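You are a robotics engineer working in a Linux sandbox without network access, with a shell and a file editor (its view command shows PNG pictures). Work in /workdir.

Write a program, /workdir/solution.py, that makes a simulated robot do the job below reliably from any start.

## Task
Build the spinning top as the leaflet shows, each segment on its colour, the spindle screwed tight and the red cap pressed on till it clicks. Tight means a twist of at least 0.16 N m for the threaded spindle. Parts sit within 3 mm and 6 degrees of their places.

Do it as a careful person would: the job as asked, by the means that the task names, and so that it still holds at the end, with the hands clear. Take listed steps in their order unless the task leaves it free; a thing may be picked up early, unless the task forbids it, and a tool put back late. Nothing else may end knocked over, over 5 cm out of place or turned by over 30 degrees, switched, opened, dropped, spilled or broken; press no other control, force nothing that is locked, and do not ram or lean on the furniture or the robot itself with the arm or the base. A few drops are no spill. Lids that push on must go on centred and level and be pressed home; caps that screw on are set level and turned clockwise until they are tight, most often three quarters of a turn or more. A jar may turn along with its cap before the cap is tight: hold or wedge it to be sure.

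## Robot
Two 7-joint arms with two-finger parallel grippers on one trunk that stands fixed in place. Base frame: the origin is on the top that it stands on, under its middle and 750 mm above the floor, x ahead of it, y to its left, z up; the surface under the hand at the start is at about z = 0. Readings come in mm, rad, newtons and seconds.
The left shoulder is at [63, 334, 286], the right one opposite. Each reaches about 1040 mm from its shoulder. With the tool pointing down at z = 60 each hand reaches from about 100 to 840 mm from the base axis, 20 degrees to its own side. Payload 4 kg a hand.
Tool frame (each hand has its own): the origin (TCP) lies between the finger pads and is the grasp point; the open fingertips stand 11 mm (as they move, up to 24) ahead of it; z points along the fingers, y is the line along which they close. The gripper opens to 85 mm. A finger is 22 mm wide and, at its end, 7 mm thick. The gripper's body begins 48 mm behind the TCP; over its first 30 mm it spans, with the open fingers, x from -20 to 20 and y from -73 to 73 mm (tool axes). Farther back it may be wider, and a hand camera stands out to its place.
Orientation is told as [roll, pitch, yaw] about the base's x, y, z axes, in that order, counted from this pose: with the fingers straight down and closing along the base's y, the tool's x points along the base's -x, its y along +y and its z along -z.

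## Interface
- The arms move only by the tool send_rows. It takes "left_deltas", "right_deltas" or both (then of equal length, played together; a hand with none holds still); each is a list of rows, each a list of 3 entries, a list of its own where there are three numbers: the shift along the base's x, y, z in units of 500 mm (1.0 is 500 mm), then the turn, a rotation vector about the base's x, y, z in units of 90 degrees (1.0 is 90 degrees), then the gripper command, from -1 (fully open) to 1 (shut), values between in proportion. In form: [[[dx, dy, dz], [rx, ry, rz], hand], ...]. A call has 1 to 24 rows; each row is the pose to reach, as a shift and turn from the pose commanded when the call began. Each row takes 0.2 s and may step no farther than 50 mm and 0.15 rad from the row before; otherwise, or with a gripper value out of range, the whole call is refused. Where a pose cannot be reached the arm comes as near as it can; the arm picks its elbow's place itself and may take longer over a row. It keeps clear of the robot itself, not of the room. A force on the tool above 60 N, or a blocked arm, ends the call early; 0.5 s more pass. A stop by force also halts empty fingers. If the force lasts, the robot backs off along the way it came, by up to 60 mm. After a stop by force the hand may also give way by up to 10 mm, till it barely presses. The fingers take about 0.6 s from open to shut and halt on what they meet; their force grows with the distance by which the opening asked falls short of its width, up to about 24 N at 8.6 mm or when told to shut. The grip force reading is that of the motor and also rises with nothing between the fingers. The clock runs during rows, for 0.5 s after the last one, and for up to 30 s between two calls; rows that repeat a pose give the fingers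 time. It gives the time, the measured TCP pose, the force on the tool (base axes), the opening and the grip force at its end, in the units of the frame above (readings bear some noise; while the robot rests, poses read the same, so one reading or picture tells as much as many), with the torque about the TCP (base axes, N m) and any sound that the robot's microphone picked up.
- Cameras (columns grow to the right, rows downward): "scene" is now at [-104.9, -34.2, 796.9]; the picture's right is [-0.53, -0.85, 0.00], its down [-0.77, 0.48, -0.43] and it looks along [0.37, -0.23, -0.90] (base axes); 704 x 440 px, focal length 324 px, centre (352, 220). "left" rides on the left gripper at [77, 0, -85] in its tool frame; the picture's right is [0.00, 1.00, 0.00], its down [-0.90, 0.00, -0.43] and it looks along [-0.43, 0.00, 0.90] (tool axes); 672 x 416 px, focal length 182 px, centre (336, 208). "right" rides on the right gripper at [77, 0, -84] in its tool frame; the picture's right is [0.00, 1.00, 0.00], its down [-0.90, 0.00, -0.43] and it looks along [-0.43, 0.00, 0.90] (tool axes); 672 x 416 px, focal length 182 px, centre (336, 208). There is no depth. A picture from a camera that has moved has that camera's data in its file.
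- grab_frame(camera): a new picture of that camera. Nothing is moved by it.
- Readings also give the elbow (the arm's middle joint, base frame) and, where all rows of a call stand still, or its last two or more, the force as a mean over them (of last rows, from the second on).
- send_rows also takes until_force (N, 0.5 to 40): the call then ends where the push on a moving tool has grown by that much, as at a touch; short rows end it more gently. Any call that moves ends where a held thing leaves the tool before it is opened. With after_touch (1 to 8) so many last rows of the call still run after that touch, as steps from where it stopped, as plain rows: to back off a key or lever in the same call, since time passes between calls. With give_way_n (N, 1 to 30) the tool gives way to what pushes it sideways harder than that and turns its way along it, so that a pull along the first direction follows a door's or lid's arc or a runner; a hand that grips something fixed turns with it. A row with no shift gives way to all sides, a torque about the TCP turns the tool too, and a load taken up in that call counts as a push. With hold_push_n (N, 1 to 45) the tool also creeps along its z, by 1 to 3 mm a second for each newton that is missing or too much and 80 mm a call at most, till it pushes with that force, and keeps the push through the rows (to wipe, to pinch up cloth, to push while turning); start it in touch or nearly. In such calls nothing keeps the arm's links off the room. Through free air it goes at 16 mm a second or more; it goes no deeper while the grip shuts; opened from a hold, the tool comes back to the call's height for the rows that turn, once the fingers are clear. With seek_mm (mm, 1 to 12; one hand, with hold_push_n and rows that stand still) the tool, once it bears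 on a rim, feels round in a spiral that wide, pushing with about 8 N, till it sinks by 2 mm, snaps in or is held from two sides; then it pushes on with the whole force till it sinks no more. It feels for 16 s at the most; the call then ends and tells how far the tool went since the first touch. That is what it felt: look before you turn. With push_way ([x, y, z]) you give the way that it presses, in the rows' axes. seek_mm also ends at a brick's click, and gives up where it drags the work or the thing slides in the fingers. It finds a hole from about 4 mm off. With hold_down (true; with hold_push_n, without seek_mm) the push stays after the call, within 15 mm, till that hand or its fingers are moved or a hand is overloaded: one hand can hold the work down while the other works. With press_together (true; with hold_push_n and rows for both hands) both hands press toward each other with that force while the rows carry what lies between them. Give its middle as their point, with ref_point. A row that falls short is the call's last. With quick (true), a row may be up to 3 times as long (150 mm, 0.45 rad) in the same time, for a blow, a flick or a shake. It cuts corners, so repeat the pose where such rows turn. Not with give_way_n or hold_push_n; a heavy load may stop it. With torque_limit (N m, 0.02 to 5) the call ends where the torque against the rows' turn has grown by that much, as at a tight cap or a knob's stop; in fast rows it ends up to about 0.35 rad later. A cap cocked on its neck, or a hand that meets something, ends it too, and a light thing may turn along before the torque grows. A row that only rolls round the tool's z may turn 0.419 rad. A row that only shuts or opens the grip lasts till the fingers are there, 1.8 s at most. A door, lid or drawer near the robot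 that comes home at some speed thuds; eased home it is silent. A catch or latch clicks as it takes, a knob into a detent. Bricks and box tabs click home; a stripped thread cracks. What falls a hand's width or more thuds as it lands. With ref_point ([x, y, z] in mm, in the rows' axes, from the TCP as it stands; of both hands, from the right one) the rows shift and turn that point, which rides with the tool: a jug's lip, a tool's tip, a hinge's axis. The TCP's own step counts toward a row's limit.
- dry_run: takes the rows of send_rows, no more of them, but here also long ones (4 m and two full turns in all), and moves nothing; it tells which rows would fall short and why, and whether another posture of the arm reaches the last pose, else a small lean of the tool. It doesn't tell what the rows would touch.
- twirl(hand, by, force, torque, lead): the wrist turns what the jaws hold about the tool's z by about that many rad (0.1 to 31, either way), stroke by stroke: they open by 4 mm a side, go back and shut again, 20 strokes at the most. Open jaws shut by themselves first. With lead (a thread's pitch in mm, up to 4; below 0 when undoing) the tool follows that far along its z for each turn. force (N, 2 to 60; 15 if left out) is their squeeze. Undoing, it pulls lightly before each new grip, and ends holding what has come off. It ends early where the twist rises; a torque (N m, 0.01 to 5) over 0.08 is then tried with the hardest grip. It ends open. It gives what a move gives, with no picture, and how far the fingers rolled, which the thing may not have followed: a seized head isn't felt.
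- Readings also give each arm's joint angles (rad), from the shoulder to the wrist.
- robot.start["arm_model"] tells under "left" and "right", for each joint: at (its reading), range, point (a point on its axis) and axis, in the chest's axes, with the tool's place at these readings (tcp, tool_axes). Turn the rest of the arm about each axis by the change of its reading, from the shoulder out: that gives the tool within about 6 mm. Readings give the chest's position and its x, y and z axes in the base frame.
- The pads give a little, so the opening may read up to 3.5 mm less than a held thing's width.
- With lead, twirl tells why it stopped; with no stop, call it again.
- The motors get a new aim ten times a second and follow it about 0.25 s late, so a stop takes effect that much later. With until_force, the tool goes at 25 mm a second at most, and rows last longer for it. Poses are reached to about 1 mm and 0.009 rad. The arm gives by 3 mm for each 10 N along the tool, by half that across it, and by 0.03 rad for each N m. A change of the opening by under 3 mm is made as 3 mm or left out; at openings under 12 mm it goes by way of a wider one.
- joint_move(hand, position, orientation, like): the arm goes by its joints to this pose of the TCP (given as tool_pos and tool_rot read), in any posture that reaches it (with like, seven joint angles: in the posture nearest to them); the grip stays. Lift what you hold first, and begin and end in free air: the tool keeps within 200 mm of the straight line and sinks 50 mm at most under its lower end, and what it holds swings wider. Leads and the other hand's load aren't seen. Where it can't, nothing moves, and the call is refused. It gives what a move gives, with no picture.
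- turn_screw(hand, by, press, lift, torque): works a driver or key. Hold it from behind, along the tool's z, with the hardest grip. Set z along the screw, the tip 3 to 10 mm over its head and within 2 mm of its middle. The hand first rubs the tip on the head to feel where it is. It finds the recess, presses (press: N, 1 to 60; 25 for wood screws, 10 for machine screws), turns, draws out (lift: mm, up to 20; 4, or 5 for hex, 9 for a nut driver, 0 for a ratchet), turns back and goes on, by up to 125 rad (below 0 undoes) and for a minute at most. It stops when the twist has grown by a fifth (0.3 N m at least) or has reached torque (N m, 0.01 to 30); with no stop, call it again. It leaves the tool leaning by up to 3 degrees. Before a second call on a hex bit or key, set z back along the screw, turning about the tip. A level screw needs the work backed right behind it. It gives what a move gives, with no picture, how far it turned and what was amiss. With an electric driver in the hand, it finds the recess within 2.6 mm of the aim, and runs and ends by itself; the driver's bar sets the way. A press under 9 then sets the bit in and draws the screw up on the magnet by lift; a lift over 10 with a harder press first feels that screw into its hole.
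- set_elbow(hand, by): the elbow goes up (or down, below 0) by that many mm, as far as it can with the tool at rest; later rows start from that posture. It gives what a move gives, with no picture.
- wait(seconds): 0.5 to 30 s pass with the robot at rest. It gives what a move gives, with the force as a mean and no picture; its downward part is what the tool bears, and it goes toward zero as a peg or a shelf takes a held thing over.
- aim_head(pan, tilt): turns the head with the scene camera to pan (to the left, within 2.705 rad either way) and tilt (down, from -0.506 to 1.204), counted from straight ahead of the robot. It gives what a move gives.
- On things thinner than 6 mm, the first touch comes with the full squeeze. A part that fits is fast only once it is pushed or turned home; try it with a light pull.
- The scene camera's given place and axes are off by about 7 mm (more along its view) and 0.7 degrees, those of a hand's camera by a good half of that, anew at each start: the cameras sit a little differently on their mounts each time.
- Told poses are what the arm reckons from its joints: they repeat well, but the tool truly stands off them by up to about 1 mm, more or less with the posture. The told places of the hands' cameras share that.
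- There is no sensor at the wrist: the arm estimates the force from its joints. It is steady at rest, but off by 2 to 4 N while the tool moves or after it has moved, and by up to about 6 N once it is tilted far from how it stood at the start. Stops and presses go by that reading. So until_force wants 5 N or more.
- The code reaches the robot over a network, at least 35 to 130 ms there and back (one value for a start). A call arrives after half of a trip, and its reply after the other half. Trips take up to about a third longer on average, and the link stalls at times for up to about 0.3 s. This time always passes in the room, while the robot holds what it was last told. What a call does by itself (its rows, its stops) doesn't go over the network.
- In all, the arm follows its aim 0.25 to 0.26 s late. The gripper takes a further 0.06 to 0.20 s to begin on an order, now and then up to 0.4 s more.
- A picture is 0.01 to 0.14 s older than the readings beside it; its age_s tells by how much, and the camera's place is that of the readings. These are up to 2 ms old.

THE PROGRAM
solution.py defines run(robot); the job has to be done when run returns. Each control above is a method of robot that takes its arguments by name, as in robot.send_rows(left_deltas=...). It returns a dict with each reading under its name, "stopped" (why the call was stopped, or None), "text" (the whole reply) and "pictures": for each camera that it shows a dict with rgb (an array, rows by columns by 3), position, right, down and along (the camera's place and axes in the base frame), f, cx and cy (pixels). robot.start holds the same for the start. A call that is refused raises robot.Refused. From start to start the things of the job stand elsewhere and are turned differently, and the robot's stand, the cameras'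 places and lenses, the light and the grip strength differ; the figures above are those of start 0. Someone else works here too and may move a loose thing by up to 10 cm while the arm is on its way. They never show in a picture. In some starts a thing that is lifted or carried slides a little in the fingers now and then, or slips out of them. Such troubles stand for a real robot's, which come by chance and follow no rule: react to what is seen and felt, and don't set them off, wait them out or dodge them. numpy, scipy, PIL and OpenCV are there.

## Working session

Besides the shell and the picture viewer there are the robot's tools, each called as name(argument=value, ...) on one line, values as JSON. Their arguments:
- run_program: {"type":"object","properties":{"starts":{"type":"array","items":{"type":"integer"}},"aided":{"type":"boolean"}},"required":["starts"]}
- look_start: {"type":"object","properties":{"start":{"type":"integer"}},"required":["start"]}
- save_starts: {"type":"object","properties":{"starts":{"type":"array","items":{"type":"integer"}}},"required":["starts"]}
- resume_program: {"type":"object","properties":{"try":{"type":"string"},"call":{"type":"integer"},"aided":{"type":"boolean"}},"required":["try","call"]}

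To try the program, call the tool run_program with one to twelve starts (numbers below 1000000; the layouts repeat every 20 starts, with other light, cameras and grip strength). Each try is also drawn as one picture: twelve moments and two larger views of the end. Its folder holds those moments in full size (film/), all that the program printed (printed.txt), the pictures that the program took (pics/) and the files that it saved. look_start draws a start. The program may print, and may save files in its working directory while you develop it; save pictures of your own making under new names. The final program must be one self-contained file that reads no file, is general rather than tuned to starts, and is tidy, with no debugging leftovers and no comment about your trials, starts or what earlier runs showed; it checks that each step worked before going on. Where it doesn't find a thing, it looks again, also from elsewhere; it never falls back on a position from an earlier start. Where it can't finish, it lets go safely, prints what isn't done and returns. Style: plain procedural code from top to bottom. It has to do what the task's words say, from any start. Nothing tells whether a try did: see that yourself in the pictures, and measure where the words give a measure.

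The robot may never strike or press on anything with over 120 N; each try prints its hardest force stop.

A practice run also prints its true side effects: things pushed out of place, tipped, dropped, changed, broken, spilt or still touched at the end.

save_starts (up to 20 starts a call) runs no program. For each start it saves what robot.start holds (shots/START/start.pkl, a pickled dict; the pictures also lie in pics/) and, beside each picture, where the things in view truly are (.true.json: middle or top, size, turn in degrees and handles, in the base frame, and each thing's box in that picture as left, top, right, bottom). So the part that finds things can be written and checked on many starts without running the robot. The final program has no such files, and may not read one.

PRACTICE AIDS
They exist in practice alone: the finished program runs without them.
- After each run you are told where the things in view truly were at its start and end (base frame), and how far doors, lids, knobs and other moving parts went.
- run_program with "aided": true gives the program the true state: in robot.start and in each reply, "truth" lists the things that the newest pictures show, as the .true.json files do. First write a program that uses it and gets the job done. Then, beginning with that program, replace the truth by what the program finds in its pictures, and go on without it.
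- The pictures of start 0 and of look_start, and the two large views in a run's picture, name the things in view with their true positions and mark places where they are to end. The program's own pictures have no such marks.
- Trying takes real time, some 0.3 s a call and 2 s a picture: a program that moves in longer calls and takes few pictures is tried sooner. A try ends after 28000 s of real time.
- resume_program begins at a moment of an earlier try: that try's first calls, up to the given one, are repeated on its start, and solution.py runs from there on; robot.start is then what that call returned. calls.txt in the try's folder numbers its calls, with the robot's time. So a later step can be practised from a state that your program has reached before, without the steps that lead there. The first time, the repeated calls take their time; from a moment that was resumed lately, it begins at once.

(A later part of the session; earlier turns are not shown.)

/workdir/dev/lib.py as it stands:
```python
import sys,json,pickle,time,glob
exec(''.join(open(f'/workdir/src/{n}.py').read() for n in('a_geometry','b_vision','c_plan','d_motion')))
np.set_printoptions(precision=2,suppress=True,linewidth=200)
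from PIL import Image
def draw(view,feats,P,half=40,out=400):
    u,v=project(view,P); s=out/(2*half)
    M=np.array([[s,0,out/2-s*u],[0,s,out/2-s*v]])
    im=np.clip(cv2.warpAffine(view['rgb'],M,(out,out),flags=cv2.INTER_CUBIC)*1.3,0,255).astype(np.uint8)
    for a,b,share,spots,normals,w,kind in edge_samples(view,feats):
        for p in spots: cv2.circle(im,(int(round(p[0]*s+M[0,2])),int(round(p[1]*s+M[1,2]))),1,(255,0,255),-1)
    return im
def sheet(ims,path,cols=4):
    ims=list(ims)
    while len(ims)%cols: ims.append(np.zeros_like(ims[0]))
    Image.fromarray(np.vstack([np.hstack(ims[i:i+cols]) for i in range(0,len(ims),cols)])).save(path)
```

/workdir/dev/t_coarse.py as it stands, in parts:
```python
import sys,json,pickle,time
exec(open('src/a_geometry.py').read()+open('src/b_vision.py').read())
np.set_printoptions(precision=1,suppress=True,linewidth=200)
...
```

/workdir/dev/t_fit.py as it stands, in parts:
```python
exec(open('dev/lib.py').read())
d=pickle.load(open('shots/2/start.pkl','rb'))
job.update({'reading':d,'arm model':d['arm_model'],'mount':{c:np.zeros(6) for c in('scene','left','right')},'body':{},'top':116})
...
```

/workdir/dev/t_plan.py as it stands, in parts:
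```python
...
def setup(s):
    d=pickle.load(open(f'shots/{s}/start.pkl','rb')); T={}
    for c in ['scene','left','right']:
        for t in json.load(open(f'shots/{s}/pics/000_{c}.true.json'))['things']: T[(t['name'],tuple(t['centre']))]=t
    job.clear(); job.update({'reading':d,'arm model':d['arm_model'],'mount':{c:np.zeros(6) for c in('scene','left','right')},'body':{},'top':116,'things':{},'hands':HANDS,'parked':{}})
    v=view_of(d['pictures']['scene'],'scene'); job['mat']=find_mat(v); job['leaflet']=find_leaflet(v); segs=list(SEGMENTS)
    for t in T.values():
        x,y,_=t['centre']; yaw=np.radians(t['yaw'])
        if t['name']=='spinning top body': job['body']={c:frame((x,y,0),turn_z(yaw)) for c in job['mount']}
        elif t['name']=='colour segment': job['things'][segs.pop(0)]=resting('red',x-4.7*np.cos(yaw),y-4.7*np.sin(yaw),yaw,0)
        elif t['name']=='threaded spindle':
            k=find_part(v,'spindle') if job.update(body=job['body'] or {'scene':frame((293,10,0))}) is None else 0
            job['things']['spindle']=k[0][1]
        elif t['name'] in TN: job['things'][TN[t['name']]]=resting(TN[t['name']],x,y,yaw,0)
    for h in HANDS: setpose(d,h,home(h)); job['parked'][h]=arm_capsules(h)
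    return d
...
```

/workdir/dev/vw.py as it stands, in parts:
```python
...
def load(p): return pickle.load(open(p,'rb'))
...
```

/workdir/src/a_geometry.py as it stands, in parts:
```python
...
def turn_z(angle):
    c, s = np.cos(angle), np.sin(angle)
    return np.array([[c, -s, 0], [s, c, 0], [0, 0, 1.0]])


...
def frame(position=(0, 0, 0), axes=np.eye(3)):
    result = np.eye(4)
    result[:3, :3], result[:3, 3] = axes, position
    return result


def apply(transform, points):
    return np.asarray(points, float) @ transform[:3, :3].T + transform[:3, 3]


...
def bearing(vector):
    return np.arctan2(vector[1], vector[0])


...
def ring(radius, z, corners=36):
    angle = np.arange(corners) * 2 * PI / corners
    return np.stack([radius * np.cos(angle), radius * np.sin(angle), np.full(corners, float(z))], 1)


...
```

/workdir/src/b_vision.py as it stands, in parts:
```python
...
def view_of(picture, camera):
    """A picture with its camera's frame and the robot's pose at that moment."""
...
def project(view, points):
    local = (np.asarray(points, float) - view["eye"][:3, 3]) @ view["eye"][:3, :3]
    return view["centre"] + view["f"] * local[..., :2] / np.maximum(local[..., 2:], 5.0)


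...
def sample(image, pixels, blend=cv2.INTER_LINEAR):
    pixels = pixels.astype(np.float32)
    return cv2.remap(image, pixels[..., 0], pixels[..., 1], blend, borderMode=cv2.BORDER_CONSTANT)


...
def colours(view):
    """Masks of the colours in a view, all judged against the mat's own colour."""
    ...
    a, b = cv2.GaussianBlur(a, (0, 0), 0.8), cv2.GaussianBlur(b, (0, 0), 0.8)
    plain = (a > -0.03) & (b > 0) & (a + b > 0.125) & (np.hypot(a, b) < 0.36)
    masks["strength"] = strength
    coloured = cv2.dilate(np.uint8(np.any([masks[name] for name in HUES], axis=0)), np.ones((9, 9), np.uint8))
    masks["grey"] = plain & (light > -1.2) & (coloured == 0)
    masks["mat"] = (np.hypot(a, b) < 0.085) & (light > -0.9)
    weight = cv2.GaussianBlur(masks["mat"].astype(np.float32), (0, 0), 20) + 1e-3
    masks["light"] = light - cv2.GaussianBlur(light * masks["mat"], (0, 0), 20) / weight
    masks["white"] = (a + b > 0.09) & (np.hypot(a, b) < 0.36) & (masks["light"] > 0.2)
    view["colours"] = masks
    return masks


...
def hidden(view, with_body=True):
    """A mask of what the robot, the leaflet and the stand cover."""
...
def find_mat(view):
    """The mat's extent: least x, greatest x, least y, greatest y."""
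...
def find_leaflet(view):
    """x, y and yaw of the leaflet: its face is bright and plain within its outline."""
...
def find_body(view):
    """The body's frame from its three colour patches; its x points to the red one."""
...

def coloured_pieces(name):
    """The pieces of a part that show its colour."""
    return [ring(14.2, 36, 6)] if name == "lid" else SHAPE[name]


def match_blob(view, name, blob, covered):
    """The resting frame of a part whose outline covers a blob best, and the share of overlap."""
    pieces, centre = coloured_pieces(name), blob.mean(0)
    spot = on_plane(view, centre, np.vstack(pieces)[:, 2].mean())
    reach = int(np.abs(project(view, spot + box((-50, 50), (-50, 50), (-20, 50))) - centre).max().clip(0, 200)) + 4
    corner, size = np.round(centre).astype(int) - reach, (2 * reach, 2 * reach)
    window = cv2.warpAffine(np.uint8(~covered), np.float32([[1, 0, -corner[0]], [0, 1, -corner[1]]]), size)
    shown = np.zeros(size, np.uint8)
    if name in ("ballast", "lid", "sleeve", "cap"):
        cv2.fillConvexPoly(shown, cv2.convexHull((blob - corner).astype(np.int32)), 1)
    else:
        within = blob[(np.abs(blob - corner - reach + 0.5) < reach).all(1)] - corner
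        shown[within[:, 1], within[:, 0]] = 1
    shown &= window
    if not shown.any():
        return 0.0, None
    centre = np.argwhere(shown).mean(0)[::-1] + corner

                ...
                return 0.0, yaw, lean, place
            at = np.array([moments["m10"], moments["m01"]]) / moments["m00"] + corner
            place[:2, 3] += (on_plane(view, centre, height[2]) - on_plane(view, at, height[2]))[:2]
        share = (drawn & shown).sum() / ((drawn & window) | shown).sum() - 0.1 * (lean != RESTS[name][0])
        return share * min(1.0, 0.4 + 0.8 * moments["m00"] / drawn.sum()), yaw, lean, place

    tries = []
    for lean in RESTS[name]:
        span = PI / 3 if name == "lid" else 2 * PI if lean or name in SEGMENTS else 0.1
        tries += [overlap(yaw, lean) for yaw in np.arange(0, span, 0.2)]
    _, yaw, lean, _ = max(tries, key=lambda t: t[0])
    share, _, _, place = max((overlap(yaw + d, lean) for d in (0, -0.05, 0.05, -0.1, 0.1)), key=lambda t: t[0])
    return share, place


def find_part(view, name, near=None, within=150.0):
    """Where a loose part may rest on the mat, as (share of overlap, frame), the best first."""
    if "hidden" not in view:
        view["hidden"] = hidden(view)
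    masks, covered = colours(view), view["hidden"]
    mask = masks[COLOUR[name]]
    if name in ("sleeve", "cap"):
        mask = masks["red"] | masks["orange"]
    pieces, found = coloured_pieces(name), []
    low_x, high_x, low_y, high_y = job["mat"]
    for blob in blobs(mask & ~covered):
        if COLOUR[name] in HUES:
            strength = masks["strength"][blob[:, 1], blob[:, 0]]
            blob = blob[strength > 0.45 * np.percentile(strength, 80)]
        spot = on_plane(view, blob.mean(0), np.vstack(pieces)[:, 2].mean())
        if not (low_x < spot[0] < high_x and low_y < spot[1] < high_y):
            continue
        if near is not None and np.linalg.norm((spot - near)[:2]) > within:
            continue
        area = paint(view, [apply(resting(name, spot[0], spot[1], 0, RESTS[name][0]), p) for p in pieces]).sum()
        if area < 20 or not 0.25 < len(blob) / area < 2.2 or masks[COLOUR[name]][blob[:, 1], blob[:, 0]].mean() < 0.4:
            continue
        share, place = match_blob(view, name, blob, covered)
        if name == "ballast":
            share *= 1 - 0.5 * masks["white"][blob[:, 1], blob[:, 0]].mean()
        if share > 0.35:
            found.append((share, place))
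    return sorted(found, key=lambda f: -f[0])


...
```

View /workdir/tmp/a.png

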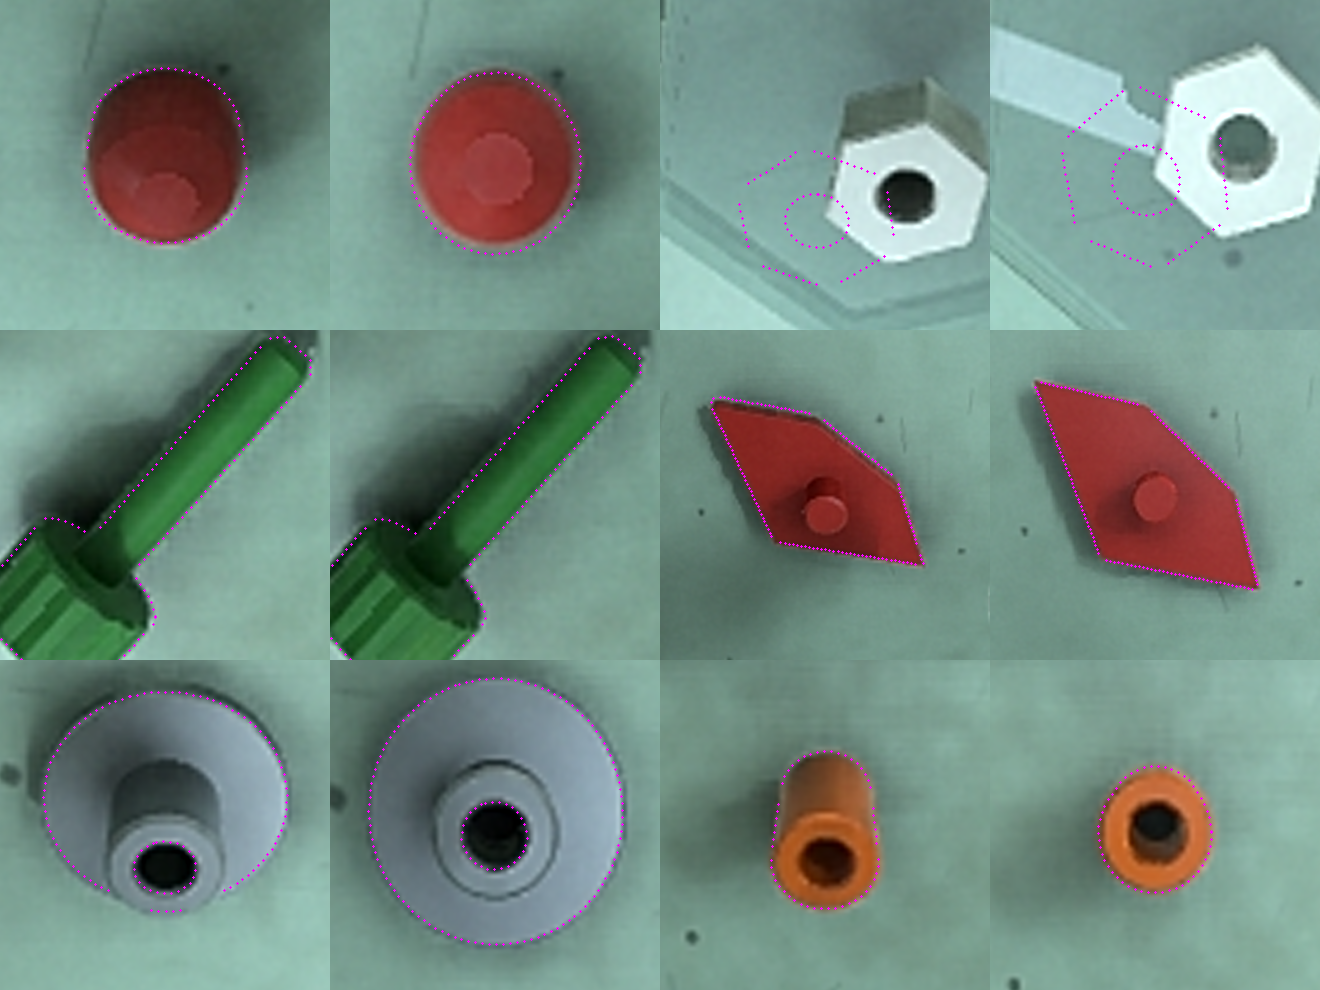

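```bash
cd /workdir; cat > tmp/lidt.py <<'E'
exec(open('dev/lib.py').read())
d=pickle.load(open('shots/2/start.pkl','rb'))
job.update({'reading':d,'arm model':d['arm_model'],'mount':{c:np.zeros(6) for c in('scene','left','right')},'body':{},'top':116})
ims=[]
def V(path,h):
    p=pickle.load(open(path,'rb')); job['reading']=p['read']; return view_of(p,h)
for f in sorted(glob.glob('runs/005_start2/lid*.pkl')):
    v=V(f,'right'); m=colours(v)
    u,w=project(v,[337,-145,36]).astype(int); sl=np.s_[max(w-110,0):max(w-110,0)+220,u-110:u+110]
    def R(a): return cv2.resize(a[sl].astype(np.uint8),(330,330),interpolation=cv2.INTER_NEAREST)
    ims+=[R(v['rgb']),R(np.repeat(np.clip(128+m['light']*200,0,255)[...,None],3,2)),R(np.repeat(255*m['white'][...,None],3,2))]
sheet([ims[i*3+j] for j in range(3) for i in range(4)],'tmp/a.png',4)
E
python3 tmp/lidt.py; python3 dev/t_plan.py
```

```text
0 4s bal:r 1.3 | red:rmove-10 5.6 | red:r 1.7 | yel:r 0.8 | blu:l 0.7 | lid:r 1.7 | spi:rmove0 5.7 | spi:rstand-30 0.7 | spi:r 2.0 | sle:r 1.1 | cap:r 0.9
1 3s bal:lmove-20 6.0 | bal:l 0.9 | red:l 0.7 | yel:l 1.1 | blu:r 1.5 | lid:l 0.9 | spi:rstand-30 0.6 NOROUTE2 | spi:r 0.8 | sle:r 0.5 | cap:rmove-30 6.7 | cap:r 1.1
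2 2s bal:l 0.7 | red:l 0.7 | yel:r 3.1 NOROUTE2 | blu:r 0.7 | lid:r 0.7 | spi:lstand-30 0.8 | spi:l 0.7 | sle:r 1.0 | cap:r 1.5
3 4s bal:l 2.1 | red:lmove-30 6.3 | red:l 0.5 | yel:r 1.3 | blu:l 3.1 | lid:r 0.5 | spi:lmove0 5.8 | spi:lstand-30 0.9 | spi:r 0.6 | sle:l 0.7 | cap:l 1.9
4 3s bal:l 2.3 | red:l 0.8 | yel:r 2.4 NOROUTE2 | blu:r 3.0 | lid:r 0.6 | spi:rmove-15 5.8 | spi:rstand-30 0.7 NOROUTE2 | spi:r 0.8 | sle:l 0.8 | cap:r 1.5
5 5s bal:l 1.0 | red:rmove10 5.9 NOROUTE2 | red:r 0.7 | yel:l 0.8 | blu:lmove-20 5.7 | blu:l 0.8 | lid:r 0.6 | spi:lstand-30 1.0 | spi:lmove-20 6.3 | spi:l 2.5 | sle:l 0.6 | cap:l 0.8
6 4s bal:r 3.4 | red:l 1.3 | yel:r 2.1 | blu:lmove-20 5.7 | blu:l 0.5 | lid:r 0.6 | spi:lmove0 6.0 | spi:lstand-40 1.1 | spi:l 0.7 | sle:l 0.7 | cap:l 0.7
7 7s bal:lmove-20 5.7 | bal:l 0.9 | red:r 0.7 | yel:lmove-20 5.8 | yel:l 0.6 | blu:lmove-30 6.1 | blu:l 0.7 | lid:l 0.6 | spi:rmove0 5.7 | spi:rstand-30 0.7 NOROUTE2 | spi:r 0.7 | sle:lmove10 5.9 | sle:rmove-20 5.7 | sle:l 0.6 | cap:lmove-20 6.9 | cap:l 3.1
8 2s bal:r 3.6 | red:l 3.0 | yel:r 0.7 | lid:l 1.6 | spi:rstand-30 1.4 NOROUTE2 | spi:r 0.9 | sle:r 0.8 | cap:rmove-20 5.7 | cap:r 1.2
9 3s bal:r 0.6 | red:r 0.6 | yel:l 2.2 | blu:l 1.7 | lid:l 0.6 | spi:lmove0 5.8 | spi:rstand-30 0.4 NOROUTE2 | spi:l 0.8 | sle:r 1.1 | cap:rmove-20 5.7 | cap:r 1.1
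10 2s bal:r 0.6 | red:r 3.1 | yel:r 3.3 | blu:r 1.0 | lid:rmove-20 5.8 | lid:r 0.7 | spi:lstand-30 0.7 | spi:lmove10 6.0 | spi:l 0.7 | sle:l 2.6 | cap:l 1.2
11 2s bal:r 1.0 | red:r 1.1 | yel:r 0.6 | blu:l 0.6 | lid:l 0.7 | spi:rstand-30 0.6 NOROUTE2 | spi:r 0.7 | sle:r 2.1 | cap:r 1.5
12 2s bal:l 0.6 | red:l 1.0 | yel:l 1.0 | blu:r 1.1 | lid:l 0.7 | spi:rstand-30 0.6 NOROUTE2 | spi:r 0.8 | sle:l 0.9 NOROUTE2 | cap:rmove-20 5.7 | cap:r 1.1
13 3s bal:l 0.6 | red:l 0.6 | yel:r 1.5 | blu:l 1.2 | lid:r 2.3 | spi:lmove-15 6.0 | spi:lstand-35 1.3 NOROUTE2 | spi:lmove-20 6.3 | cap:lmove10 6.0 NOROUTE1 | cap:lmove10 5.9 | cap:lmove10 5.9
14 2s bal:l 2.0 | red:r 0.9 NOROUTE2 | yel:l 1.3 | blu:r 2.3 | lid:r 0.5 | spi:rstand-35 0.5 | spi:r 0.6 | sle:r 0.7 | cap:r 0.6
15 6s bal:l 1.5 | red:lmove-30 6.7 | red:l 1.3 | yel:l 1.5 | blu:rmove-10 6.9 NOROUTE1 NOROUTE2 | blu:rmove0 5.7 | blu:rmove0 5.7 | lid:l 1.3 | spi:rstand-30 1.0 | spi:l 2.8 | sle:l 3.0 | cap:l 1.6
16 2s bal:lmove-30 6.6 | bal:l 0.9 | red:r 0.9 | yel:l 0.7 | blu:l 0.9 | lid:r 0.8 | spindle:NOSPOT | sle:l 0.6 | cap:l 0.8
17 3s bal:lmove-20 5.7 | bal:l 0.9 | red:r 1.2 | yel:l 1.2 | blu:r 2.0 NOROUTE1 NOROUTE2 | lid:l 0.7 | spi:rstand-30 0.5 | spi:r 0.6 | sle:l 0.6 | cap:l 0.8
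18 2s bal:r 0.6 | red:r 0.7 | yel:l 0.7 | blu:l 0.6 | lid:l 0.6 | spi:rstand-30 0.7 | spi:r 0.6 | sle:l 0.7 NOROUTE2 | cap:r 2.2
19 3s bal:r 0.6 | red:l 0.5 | yel:l 2.1 | blu:r 0.8 | lid:l 0.6 | spi:lmove0 5.7 | spi:rstand-35 0.5 | spi:r 0.7 | sle:rmove-20 5.7 | sle:r 0.8 | cap:l 1.6 NOROUTE2
```

View /workdir/tmp/a.png

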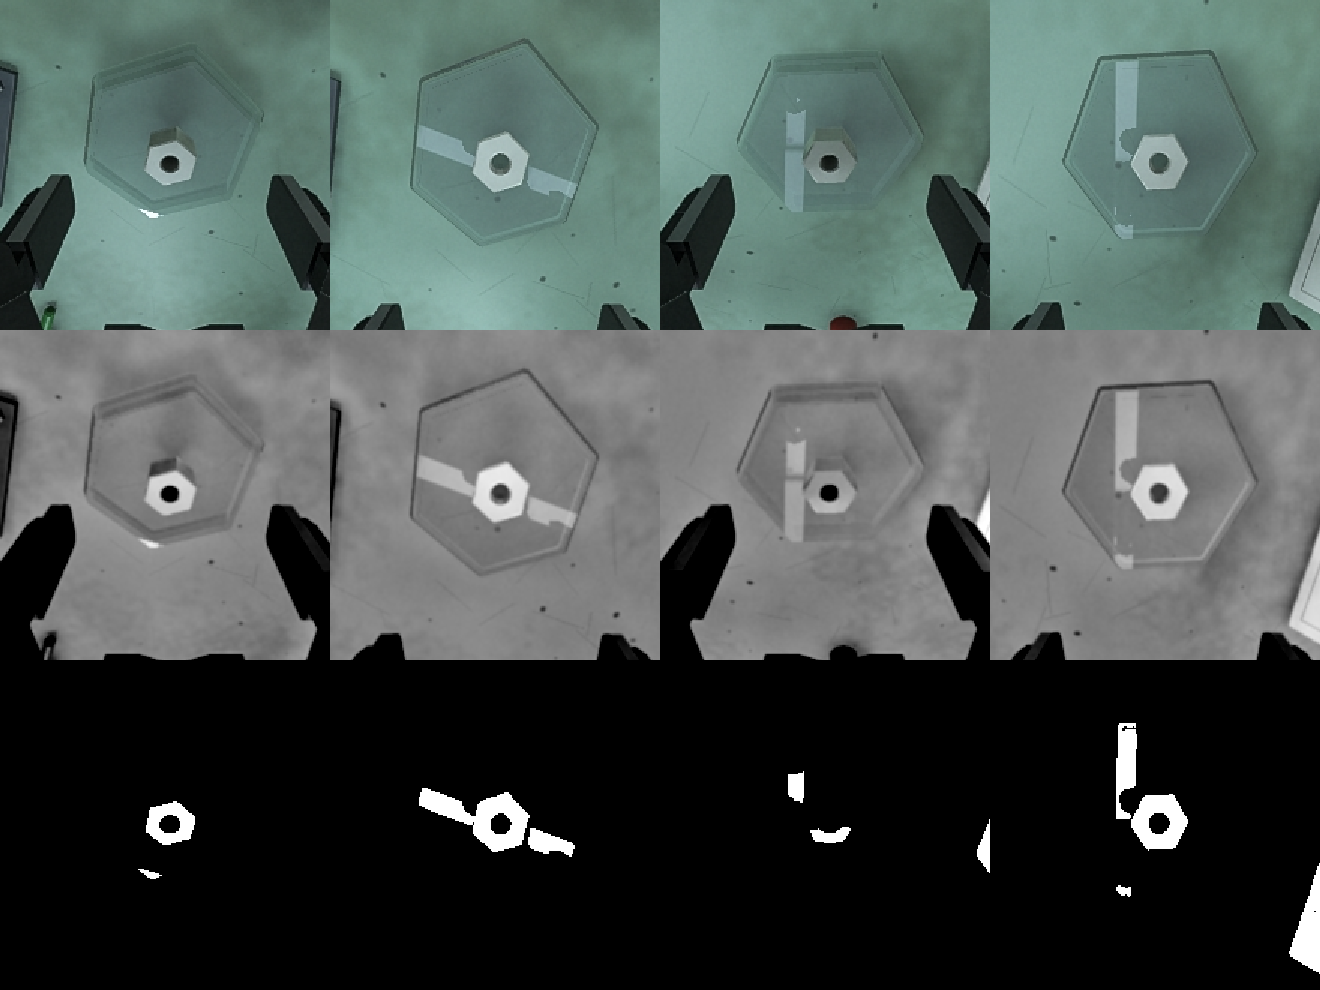

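```bash
cd /workdir; python3 - <<'E'
import re
s=open('src/b_vision.py').read()
s=s.replace('''    masks["white"] = (a + b > 0.09) & (np.hypot(a, b) < 0.36) & (masks["light"] > 0.2)
''','''    masks["tint"] = np.clip(a + b, -0.1, 0.3)
''')
s=s.replace('''def coloured_pieces(name):
    """The pieces of a part that show its colour."""
    return [ring(14.2, 36, 6)] if name == "lid" else SHAPE[name]


''','''def find_lid(view, spot, within):
    """Where the clear lid may stand: a pale ring round a dark hole, amid a greyed hexagon."""
    masks, steps = colours(view), np.arange(-within - 30, within + 30, 1.5)
    grid = np.stack(np.meshgrid(spot[0] + steps, spot[1] + steps, [36.0]), -1)[:, :, 0]
    pixels = project(view, grid)
    light = sample(np.clip(masks["light"], -1, 0.6), pixels)
    free = sample(np.uint8(~view["hidden"]), pixels, cv2.INTER_NEAREST) > 0
    x, y = np.meshgrid(np.arange(-16, 17) * 1.5, np.arange(-16, 17) * 1.5)

    def sectors(inner, outer, count):
        sector = np.floor((np.arctan2(y, x) / (2 * PI) % 1) * count)
        kernels = [np.float32((np.hypot(x, y) >= inner) & (np.hypot(x, y) <= outer) & (sector == k)) for k in range(count)]
        return np.sort([cv2.filter2D(light, -1, kernel / kernel.sum()) for kernel in kernels], axis=0)

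    boss = sectors(7, 11, 6)[:3].mean(0)
    score = np.minimum(boss - sectors(0, 3, 1)[0], boss - sectors(17, 22, 6)[2]) * free
    found = []
    for i, j in np.argwhere((score > 0.03) & (score == cv2.dilate(score, np.ones((15, 15), np.uint8)))):
        tries = []
        for yaw in np.arange(0, PI / 3, 0.05):
            place = frame(grid[i, j] * (1, 1, 0), turn_z(yaw))
            tints = []
            for radius in (49, 66):
                corners = ring(radius, 10, 6)
                rim = project(view, apply(place, np.linspace(corners, np.roll(corners, 1, 0), 8)))
                seen = sample(np.uint8(~view["hidden"]), rim, cv2.INTER_NEAREST) > 0
                tints.append(np.where(seen, sample(masks["tint"], rim), np.nan))
            step = (tints[0] - tints[1])[np.isfinite(tints[0] - tints[1])]
            tries.append((np.clip(step, -0.05, 0.1).mean() if len(step) > 16 else 0.0, place))
        step, place = max(tries, key=lambda t: t[0])
        inner = np.median(sample(masks["tint"], project(view, apply(place, ring(34, 20)))[None]))
        found.append((score[i, j], step, inner, place))
    return found


''')
s=s.replace("pieces, centre = coloured_pieces(name), blob.mean(0)","pieces, centre = SHAPE[name], blob.mean(0)")
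s=s.replace('("ballast", "lid", "sleeve", "cap"):\n        cv2.fill','("ballast", "sleeve", "cap"):\n        cv2.fill')
s=s.replace('span = PI / 3 if name == "lid" else 2 * PI if','span = 2 * PI if')
s=s.replace("pieces, found = coloured_pieces(name), []","pieces, found = SHAPE[name], []")
open('src/b_vision.py','w').write(s)
E
cat > tmp/lidt.py <<'E'
exec(open('dev/lib.py').read())
for s in range(20):
    d=pickle.load(open(f'shots/{s}/start.pkl','rb')); T=[]
    for c in ['scene','left','right']: T+=json.load(open(f'shots/{s}/pics/000_{c}.true.json'))['things']
    job.clear(); job.update({'reading':d,'arm model':d['arm_model'],'mount':{c:np.zeros(6) for c in('scene','left','right')},'body':{},'top':116})
    V={c:view_of(d['pictures'][c],c) for c in job['mount']}
    job['mat']=find_mat(V['scene']); job['leaflet']=find_leaflet(V['scene']); b=find_body(V['scene']); job['body']={c:b for c in V}
    L=[t for t in T if t['name']=='dome lid'][0]
    for c,v in V.items():
        v['hidden']=hidden(v); t0=time.time()
        f=find_lid(v,np.array([250,0]),650)
        tr=[x for x in f if np.linalg.norm(x[3][:2,3]-L['centre'][:2])<25]; fa=[x for x in f if np.linalg.norm(x[3][:2,3]-L['centre'][:2])>=25]
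        fa=sorted(fa,key=lambda x:-min(x[0],.2)*x[1])[:2]
        if tr or c=='scene' or (fa and fa[0][1]>.03): print(s,c,len(f),f'{time.time()-t0:.1f}s',[(np.array(x[:3]),round((np.degrees(bearing(x[3][:3,0]))-L['yaw']+30)%60-30)) for x in tr],'FALSE',[(np.array(x[:3]),x[3][:2,3].round()) for x in fa])
d=pickle.load(open('shots/2/start.pkl','rb')); job['body']={}; job.pop('leaflet')
for f in sorted(glob.glob('runs/005_start2/lid*.pkl')):
    p=pickle.load(open(f,'rb')); job['reading']=p['read']; v=view_of(p,'right'); v['hidden']=hidden(v)
    print([(np.array(x[:3]),x[3][:2,3],round(np.degrees(bearing(x[3][:3,0])))) for x in find_lid(v,np.array([338,-146]),150)])
E
python3 tmp/lidt.py | sed 's/array//g'
```

```text
0 scene 17 0.6s [(([0.45, 0.03, 0.06], dtype=float32), -29)] FALSE [(([0.05, 0.02, 0.2 ], dtype=float32), ([ 929., -406.])), (([0.03, 0.03, 0.23], dtype=float32), ([ 803., -378.]))]
0 left 19 0.6s [(([0.53, 0.01, 0.06], dtype=float32), -21)] FALSE [(([0.14, 0.04, 0.22], dtype=float32), ([791., 376.])), (([0.04, 0.04, 0.22], dtype=float32), ([760., 328.]))]
0 right 5 0.6s [(([0.48, 0.04, 0.07], dtype=float32), -4)] FALSE [(([0.1 , 0.02, 0.2 ], dtype=float32), ([624., 367.])), (([0.08, 0.02, 0.2 ], dtype=float32), ([608., 338.]))]
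1 scene 10 0.6s [(([0.36, 0.02, 0.06], dtype=float32), -12)] FALSE [(([0.08, 0.01, 0.27], dtype=float32), ([-350.,  -56.])), (([0.05, 0.01, 0.27], dtype=float32), ([-350., -152.]))]
1 left 7 0.6s [(([0.42, 0.03, 0.07], dtype=float32), -20)] FALSE [(([0.04, 0.02, 0.02], dtype=float32), ([149.,  68.])), (([0.04, 0.01, 0.03], dtype=float32), ([ 270., -155.]))]
1 right 13 0.7s [(([0.49, 0.03, 0.07], dtype=float32), 2)] FALSE [(([0.11, 0.05, 0.22], dtype=float32), ([678., 361.])), (([0.23, 0.02, 0.22], dtype=float32), ([872., 556.]))]
2 scene 2 0.6s [(([0.49, 0.03, 0.07], dtype=float32), -1)] FALSE [(([ 0.03, -0.01,  0.  ], dtype=float32), ([335., -59.]))]
2 left 6 0.6s [(([0.49, 0.01, 0.06], dtype=float32), -21)] FALSE [(([0.06, 0.04, 0.23], dtype=float32), ([ 662., -550.])), (([0.06, 0.03, 0.24], dtype=float32), ([ 678., -578.]))]
2 right 3 0.6s [(([0.5 , 0.02, 0.06], dtype=float32), -4)] FALSE [(([ 0.07, -0.  , -0.02], dtype=float32), ([218., 316.])), (([ 0.03, -0.01,  0.01], dtype=float32), ([347., -66.]))]
3 scene 1 0.6s [(([0.46, 0.02, 0.05], dtype=float32), -6)] FALSE []
3 left 9 0.6s [(([0.44, 0.02, 0.05], dtype=float32), -29)] FALSE [(([0.04, 0.04, 0.22], dtype=float32), ([ 818., -395.])), (([0.03, 0.05, 0.22], dtype=float32), ([ 804., -380.]))]
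3 right 4 0.6s [(([0.51, 0.03, 0.06], dtype=float32), 2)] FALSE [(([0.07, 0.02, 0.04], dtype=float32), ([272., -96.])), (([0.03, 0.01, 0.02], dtype=float32), ([224.,  54.]))]
4 scene 4 0.6s [(([0.5 , 0.01, 0.04], dtype=float32), 17)] FALSE [(([0.03, 0.03, 0.14], dtype=float32), ([116., 324.])), (([ 0.03,  0.  , -0.01], dtype=float32), ([ 590., -227.]))]
4 right 9 0.6s [(([0.43, 0.02, 0.07], dtype=float32), -5)] FALSE [(([0.2 , 0.05, 0.23], dtype=float32), ([731., 498.])), (([0.04, 0.02, 0.05], dtype=float32), ([260., -82.]))]
5 scene 3 0.6s [(([0.26, 0.03, 0.06], dtype=float32), 1)] FALSE [(([0.08, 0.02, 0.26], dtype=float32), ([-121.,   13.])), (([0.08, 0.01, 0.25], dtype=float32), ([-91.,  32.]))]
5 left 2 0.6s [(([0.46, 0.01, 0.05], dtype=float32), -19)] FALSE [(([0.08, 0.02, 0.02], dtype=float32), ([370., 308.]))]
5 right 3 0.6s [(([0.48, 0.01, 0.05], dtype=float32), 7)] FALSE [(([0.03, 0.03, 0.15], dtype=float32), ([779., 668.])), (([ 0.03, -0.  ,  0.09], dtype=float32), ([ 346., -486.]))]
6 scene 5 0.6s [(([0.24, 0.04, 0.06], dtype=float32), -1)] FALSE [(([0.03, 0.01, 0.  ], dtype=float32), ([356., 144.])), (([0.04, 0.01, 0.  ], dtype=float32), ([ 36., 244.]))]
6 left 6 0.6s [(([0.4 , 0.04, 0.07], dtype=float32), -1)] FALSE [(([0.04, 0.05, 0.24], dtype=float32), ([ 680., -305.])), (([0.03, 0.05, 0.25], dtype=float32), ([ 692., -322.]))]
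6 right 3 0.6s [(([0.4 , 0.04, 0.05], dtype=float32), -7)] FALSE [(([0.06, 0.  , 0.01], dtype=float32), ([346.,   1.])), (([ 0.03, -0.01, -0.02], dtype=float32), ([ 593., -500.]))]
7 scene 3 0.6s [(([0.41, 0.02, 0.06], dtype=float32), -12)] FALSE [(([0.04, 0.01, 0.3 ], dtype=float32), ([-252.,   24.])), (([0.04, 0.  , 0.15], dtype=float32), ([-120.,  679.]))]
7 right 3 0.6s [(([ 0.17, -0.  ,  0.06], dtype=float32), 25)] FALSE [(([ 0.03,  0.01, -0.02], dtype=float32), ([299., 462.])), (([0.03, 0.  , 0.01], dtype=float32), ([383.,  42.]))]
8 scene 6 0.6s [(([0.51, 0.03, 0.07], dtype=float32), 4)] FALSE [(([0.1 , 0.01, 0.23], dtype=float32), ([756., 517.])), (([ 0.03, -0.  , -0.01], dtype=float32), ([ -1., 434.]))]
8 right 6 0.6s [] FALSE [(([0.05, 0.03, 0.22], dtype=float32), ([614., 616.])), (([0.07, 0.01, 0.03], dtype=float32), ([292., 100.]))]
9 scene 5 0.6s [(([0.49, 0.02, 0.07], dtype=float32), 27)] FALSE [(([0.06, 0.03, 0.02], dtype=float32), ([154., 114.])), (([0.1 , 0.  , 0.26], dtype=float32), ([-228.,  -47.]))]
9 right 8 0.7s [] FALSE [(([0.15, 0.06, 0.21], dtype=float32), ([768., 412.])), (([0.07, 0.03, 0.21], dtype=float32), ([554., 232.]))]
10 scene 1 0.6s [(([0.3 , 0.03, 0.06], dtype=float32), -11)] FALSE []
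10 left 5 0.7s [(([ 0.46, -0.  ,  0.04], dtype=float32), 21)] FALSE [(([0.08, 0.04, 0.07], dtype=float32), ([203.,  72.])), (([0.04, 0.03, 0.23], dtype=float32), ([ 574., -416.]))]
10 right 6 0.6s [(([0.46, 0.02, 0.04], dtype=float32), -11)] FALSE [(([0.04, 0.05, 0.16], dtype=float32), ([566., 538.])), (([0.06, 0.02, 0.19], dtype=float32), ([496., 445.]))]
11 scene 2 0.6s [(([0.55, 0.03, 0.08], dtype=float32), 0)] FALSE [(([ 0.03, -0.02,  0.02], dtype=float32), ([ -26., -251.]))]
12 scene 3 0.6s [(([0.32, 0.02, 0.06], dtype=float32), 27)] FALSE [(([0.04, 0.  , 0.18]), ([866., 290.])), (([ 0.03, -0.02, -0.01], dtype=float32), ([ 17., 625.]))]
12 left 8 0.6s [(([0.51, 0.03, 0.06], dtype=float32), 27)] FALSE [(([0.05, 0.02, 0.21], dtype=float32), ([ 515., -266.])), (([0.04, 0.02, 0.22], dtype=float32), ([ 647., -446.]))]
12 right 3 0.7s [(([0.46, 0.04, 0.07], dtype=float32), -4)] FALSE [(([0.06, 0.03, 0.21], dtype=float32), ([720., 313.])), (([ 0.03, -0.01,  0.01], dtype=float32), ([ 136., -557.]))]
13 scene 6 0.6s [(([0.42, 0.02, 0.06], dtype=float32), -13)] FALSE [(([0.12, 0.01, 0.18], dtype=float32), ([851., 108.])), (([0.03, 0.02, 0.22], dtype=float32), ([-139.,  308.]))]
13 left 6 0.7s [(([0.53, 0.01, 0.05], dtype=float32), -10)] FALSE [(([0.03, 0.02, 0.24], dtype=float32), ([ 731., -674.])), (([0.05, 0.01, 0.04], dtype=float32), ([326., -20.]))]
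13 right 3 0.7s [(([0.51, 0.01, 0.05], dtype=float32), 30)] FALSE [(([0.15, 0.02, 0.09], dtype=float32), ([332., -30.])), (([0.08, 0.  , 0.  ], dtype=float32), ([ 286., -197.]))]
14 scene 5 0.6s [(([0.43, 0.03, 0.05], dtype=float32), 2)] FALSE [(([0.03, 0.02, 0.01], dtype=float32), ([198., 200.])), (([0.06, 0.01, 0.24], dtype=float32), ([-78.,  42.]))]
14 left 8 0.7s [(([0.49, 0.02, 0.06], dtype=float32), -1)] FALSE [(([0.06, 0.02, 0.23], dtype=float32), ([ 710., -344.])), (([0.03, 0.01, 0.19], dtype=float32), ([ 736., -436.]))]
14 right 6 0.6s [(([0.54, 0.03, 0.06], dtype=float32), 8)] FALSE [(([0.04, 0.03, 0.01], dtype=float32), ([214., 184.])), (([0.09, 0.01, 0.03], dtype=float32), ([245.,  58.]))]
15 scene 3 0.6s [(([0.5 , 0.04, 0.08], dtype=float32), -2)] FALSE [(([0.03, 0.03, 0.09], dtype=float32), ([112., 304.])), (([0.03, 0.  , 0.16], dtype=float32), ([ 540., -418.]))]
15 left 7 0.7s [] FALSE [(([0.03, 0.06, 0.23], dtype=float32), ([ 782., -317.])), (([0.03, 0.02, 0.01], dtype=float32), ([350., 103.]))]
15 right 17 0.7s [(([0.54, 0.02, 0.08], dtype=float32), -25)] FALSE [(([0.25, 0.03, 0.19], dtype=float32), ([834., 672.])), (([0.04, 0.04, 0.21], dtype=float32), ([684., 558.]))]
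16 scene 5 0.6s [(([0.42, 0.02, 0.06], dtype=float32), 20)] FALSE [(([0.04, 0.02, 0.  ], dtype=float32), ([377., 206.])), (([0.03, 0.01, 0.3 ], dtype=float32), ([-322., -634.]))]
16 left 11 0.7s [(([0.45, 0.  , 0.05], dtype=float32), -23)] FALSE [(([0.06, 0.03, 0.01], dtype=float32), ([392., 212.])), (([0.03, 0.02, 0.23], dtype=float32), ([ 532., -274.]))]
16 right 7 0.6s [(([0.44, 0.01, 0.05], dtype=float32), -26)] FALSE [(([ 0.06,  0.02, -0.01], dtype=float32), ([186., 354.])), (([0.05, 0.02, 0.16], dtype=float32), ([629., 642.]))]
17 scene 8 0.6s [(([0.51, 0.02, 0.06], dtype=float32), 19)] FALSE [(([0.03, 0.03, 0.03], dtype=float32), ([116.,  22.])), (([0.04, 0.01, 0.21], dtype=float32), ([-168.,  415.]))]
17 left 9 0.6s [] FALSE [(([0.12, 0.06, 0.24], dtype=float32), ([ 599., -210.])), (([0.07, 0.02, 0.25], dtype=float32), ([515., -80.]))]
17 right 11 0.7s [(([0.52, 0.01, 0.06], dtype=float32), 25)] FALSE [(([0.14, 0.05, 0.22], dtype=float32), ([635., 498.])), (([0.07, 0.01, 0.21], dtype=float32), ([438., 312.]))]
18 scene 4 0.6s [(([0.6 , 0.03, 0.08], dtype=float32), 8)] FALSE [(([0.04, 0.02, 0.2 ], dtype=float32), ([767., 322.])), (([0.05, 0.  , 0.  ], dtype=float32), ([ 58., 252.]))]
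18 left 7 0.6s [] FALSE [(([0.06, 0.04, 0.2 ], dtype=float32), ([610., 318.])), (([0.05, 0.01, 0.04], dtype=float32), ([353.,  14.]))]
18 right 3 0.6s [] FALSE [(([0.04, 0.04, 0.2 ], dtype=float32), ([538., 346.])), (([ 0.04,  0.01, -0.  ], dtype=float32), ([366.,  80.]))]
19 scene 6 0.6s [(([0.55, 0.03, 0.08], dtype=float32), 3)] FALSE [(([0.03, 0.01, 0.26], dtype=float32), ([-310., -132.])), (([0.03, 0.  , 0.01], dtype=float32), ([394.,  62.]))]
19 left 7 0.6s [] FALSE [(([0.04, 0.04, 0.15], dtype=float32), ([784., 559.])), (([0.04, 0.02, 0.21], dtype=float32), ([662., 464.]))]
19 right 6 0.6s [] FALSE [(([0.04, 0.03, 0.19], dtype=float32), ([600., -54.])), (([0.04, 0.02, 0.22], dtype=float32), ([446., -29.]))]
[(([ 0.06, -0.  ,  0.01], dtype=float32), ([ 345.5, -225.5]), 11), (([0.07, 0.03, 0.06], dtype=float32), ([ 354.5, -153.5]), 40), (([0.4 , 0.01, 0.06], dtype=float32), ([ 339.5, -146. ]), 54), (([ 0.05, -0.01, -0.  ], dtype=float32), ([369.5, -81.5]), 3), (([0.17, 0.02, 0.05], dtype=float32), ([285.5, -65. ]), 14), (([0.03, 0.01, 0.09], dtype=float32), ([239. , -12.5]), 49), (([0.06, 0.01, 0.11], dtype=float32), ([254.,  -8.]), 3), (([0.06, 0.01, 0.13], dtype=float32), ([258.5,   8.5]), 40), (([0.05, 0.02, 0.12], dtype=float32), ([323. ,   8.5]), 29), (([0.07, 0.02, 0.08], dtype=float32), ([222.5,  10. ]), 14), (([0.03, 0.02, 0.12], dtype=float32), ([306.5,  23.5]), 29), (([ 0.07,  0.01, -0.02], dtype=float32), ([360.5,  25. ]), 29), (([0.14, 0.02, 0.13], dtype=float32), ([276.5,  31. ]), 34)]
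[(([0.03, 0.  , 0.01], dtype=float32), ([ 281. , -285.5]), 26), (([ 0.15, -0.  ,  0.  ], dtype=float32), ([ 276.5, -264.5]), 23), (([ 0.03, -0.  , -0.01], dtype=float32), ([ 425. , -189.5]), 52), (([0.51, 0.04, 0.05], dtype=float32), ([ 339.5, -146. ]), 6), (([0.05, 0.02, 0.04], dtype=float32), ([ 341., -131.]), 26), (([ 0.05, -0.  , -0.01], dtype=float32), ([356. , -87.5]), 11), (([0.05, 0.03, 0.11], dtype=float32), ([288.5, -48.5]), 20), (([0.08, 0.02, 0.09], dtype=float32), ([257., -11.]), 6), (([0.06, 0.03, 0.12], dtype=float32), ([279.5,  -9.5]), 57), (([0.19, 0.01, 0.09], dtype=float32), ([327.5,   2.5]), 14), (([0.14, 0.01, 0.16], dtype=float32), ([257.,  13.]), 46), (([0.13, 0.03, 0.12], dtype=float32), ([300.5,  17.5]), 20), (([0.16, 0.03, 0.2 ], dtype=float32), ([285.5,  31. ]), 43), (([0.1 , 0.01, 0.19], dtype=float32), ([261.5,  32.5]), 40), (([0.09, 0.02, 0.16], dtype=float32), ([309.5,  32.5]), 6)]
[(([ 0.03,  0.02, -0.01], dtype=float32), ([ 374., -152.]), 9), (([0.15, 0.04, 0.02], dtype=float32), ([ 338., -143.]), 0), (([ 0.09, -0.  ,  0.02], dtype=float32), ([ 416., -137.]), 34), (([0.05, 0.  , 0.18], dtype=float32), ([ 441.5, -131. ]), 3), (([0.06, 0.03, 0.16], dtype=float32), ([ 512. , -129.5]), 34), (([0.11, 0.  , 0.16], dtype=float32), ([ 515. , -108.5]), 20), (([ 0.06,  0.  , -0.04], dtype=float32), ([351.5, -68. ]), 57), (([ 0.03, -0.  , -0.02], dtype=float32), ([324.5, -51.5]), 32), (([ 0.05,  0.  , -0.05], dtype=float32), ([345.5, -45.5]), 57), (([0.04, 0.01, 0.  ], dtype=float32), ([438.5, -27.5]), 20), (([0.05, 0.01, 0.17], dtype=float32), ([456.5, -23. ]), 11), (([0.07, 0.03, 0.17], dtype=float32), ([477.5, -18.5]), 52)]
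[(([0.03, 0.  , 0.12], dtype=float32), ([ 516.5, -270.5]), 43), (([0.04, 0.01, 0.17], dtype=float32), ([ 516.5, -251. ]), 17), (([ 0.14, -0.  , -0.03], dtype=float32), ([ 260., -245.]), 11), (([0.45, 0.04, 0.02], dtype=float32), ([ 338., -143.]), 0), (([0.04, 0.02, 0.19], dtype=float32), ([ 449. , -114.5]), 17), (([0.04, 0.04, 0.2 ], dtype=float32), ([ 491. , -108.5]), 37), (([0.04, 0.02, 0.19], dtype=float32), ([453.5, -99.5]), 46)]
```

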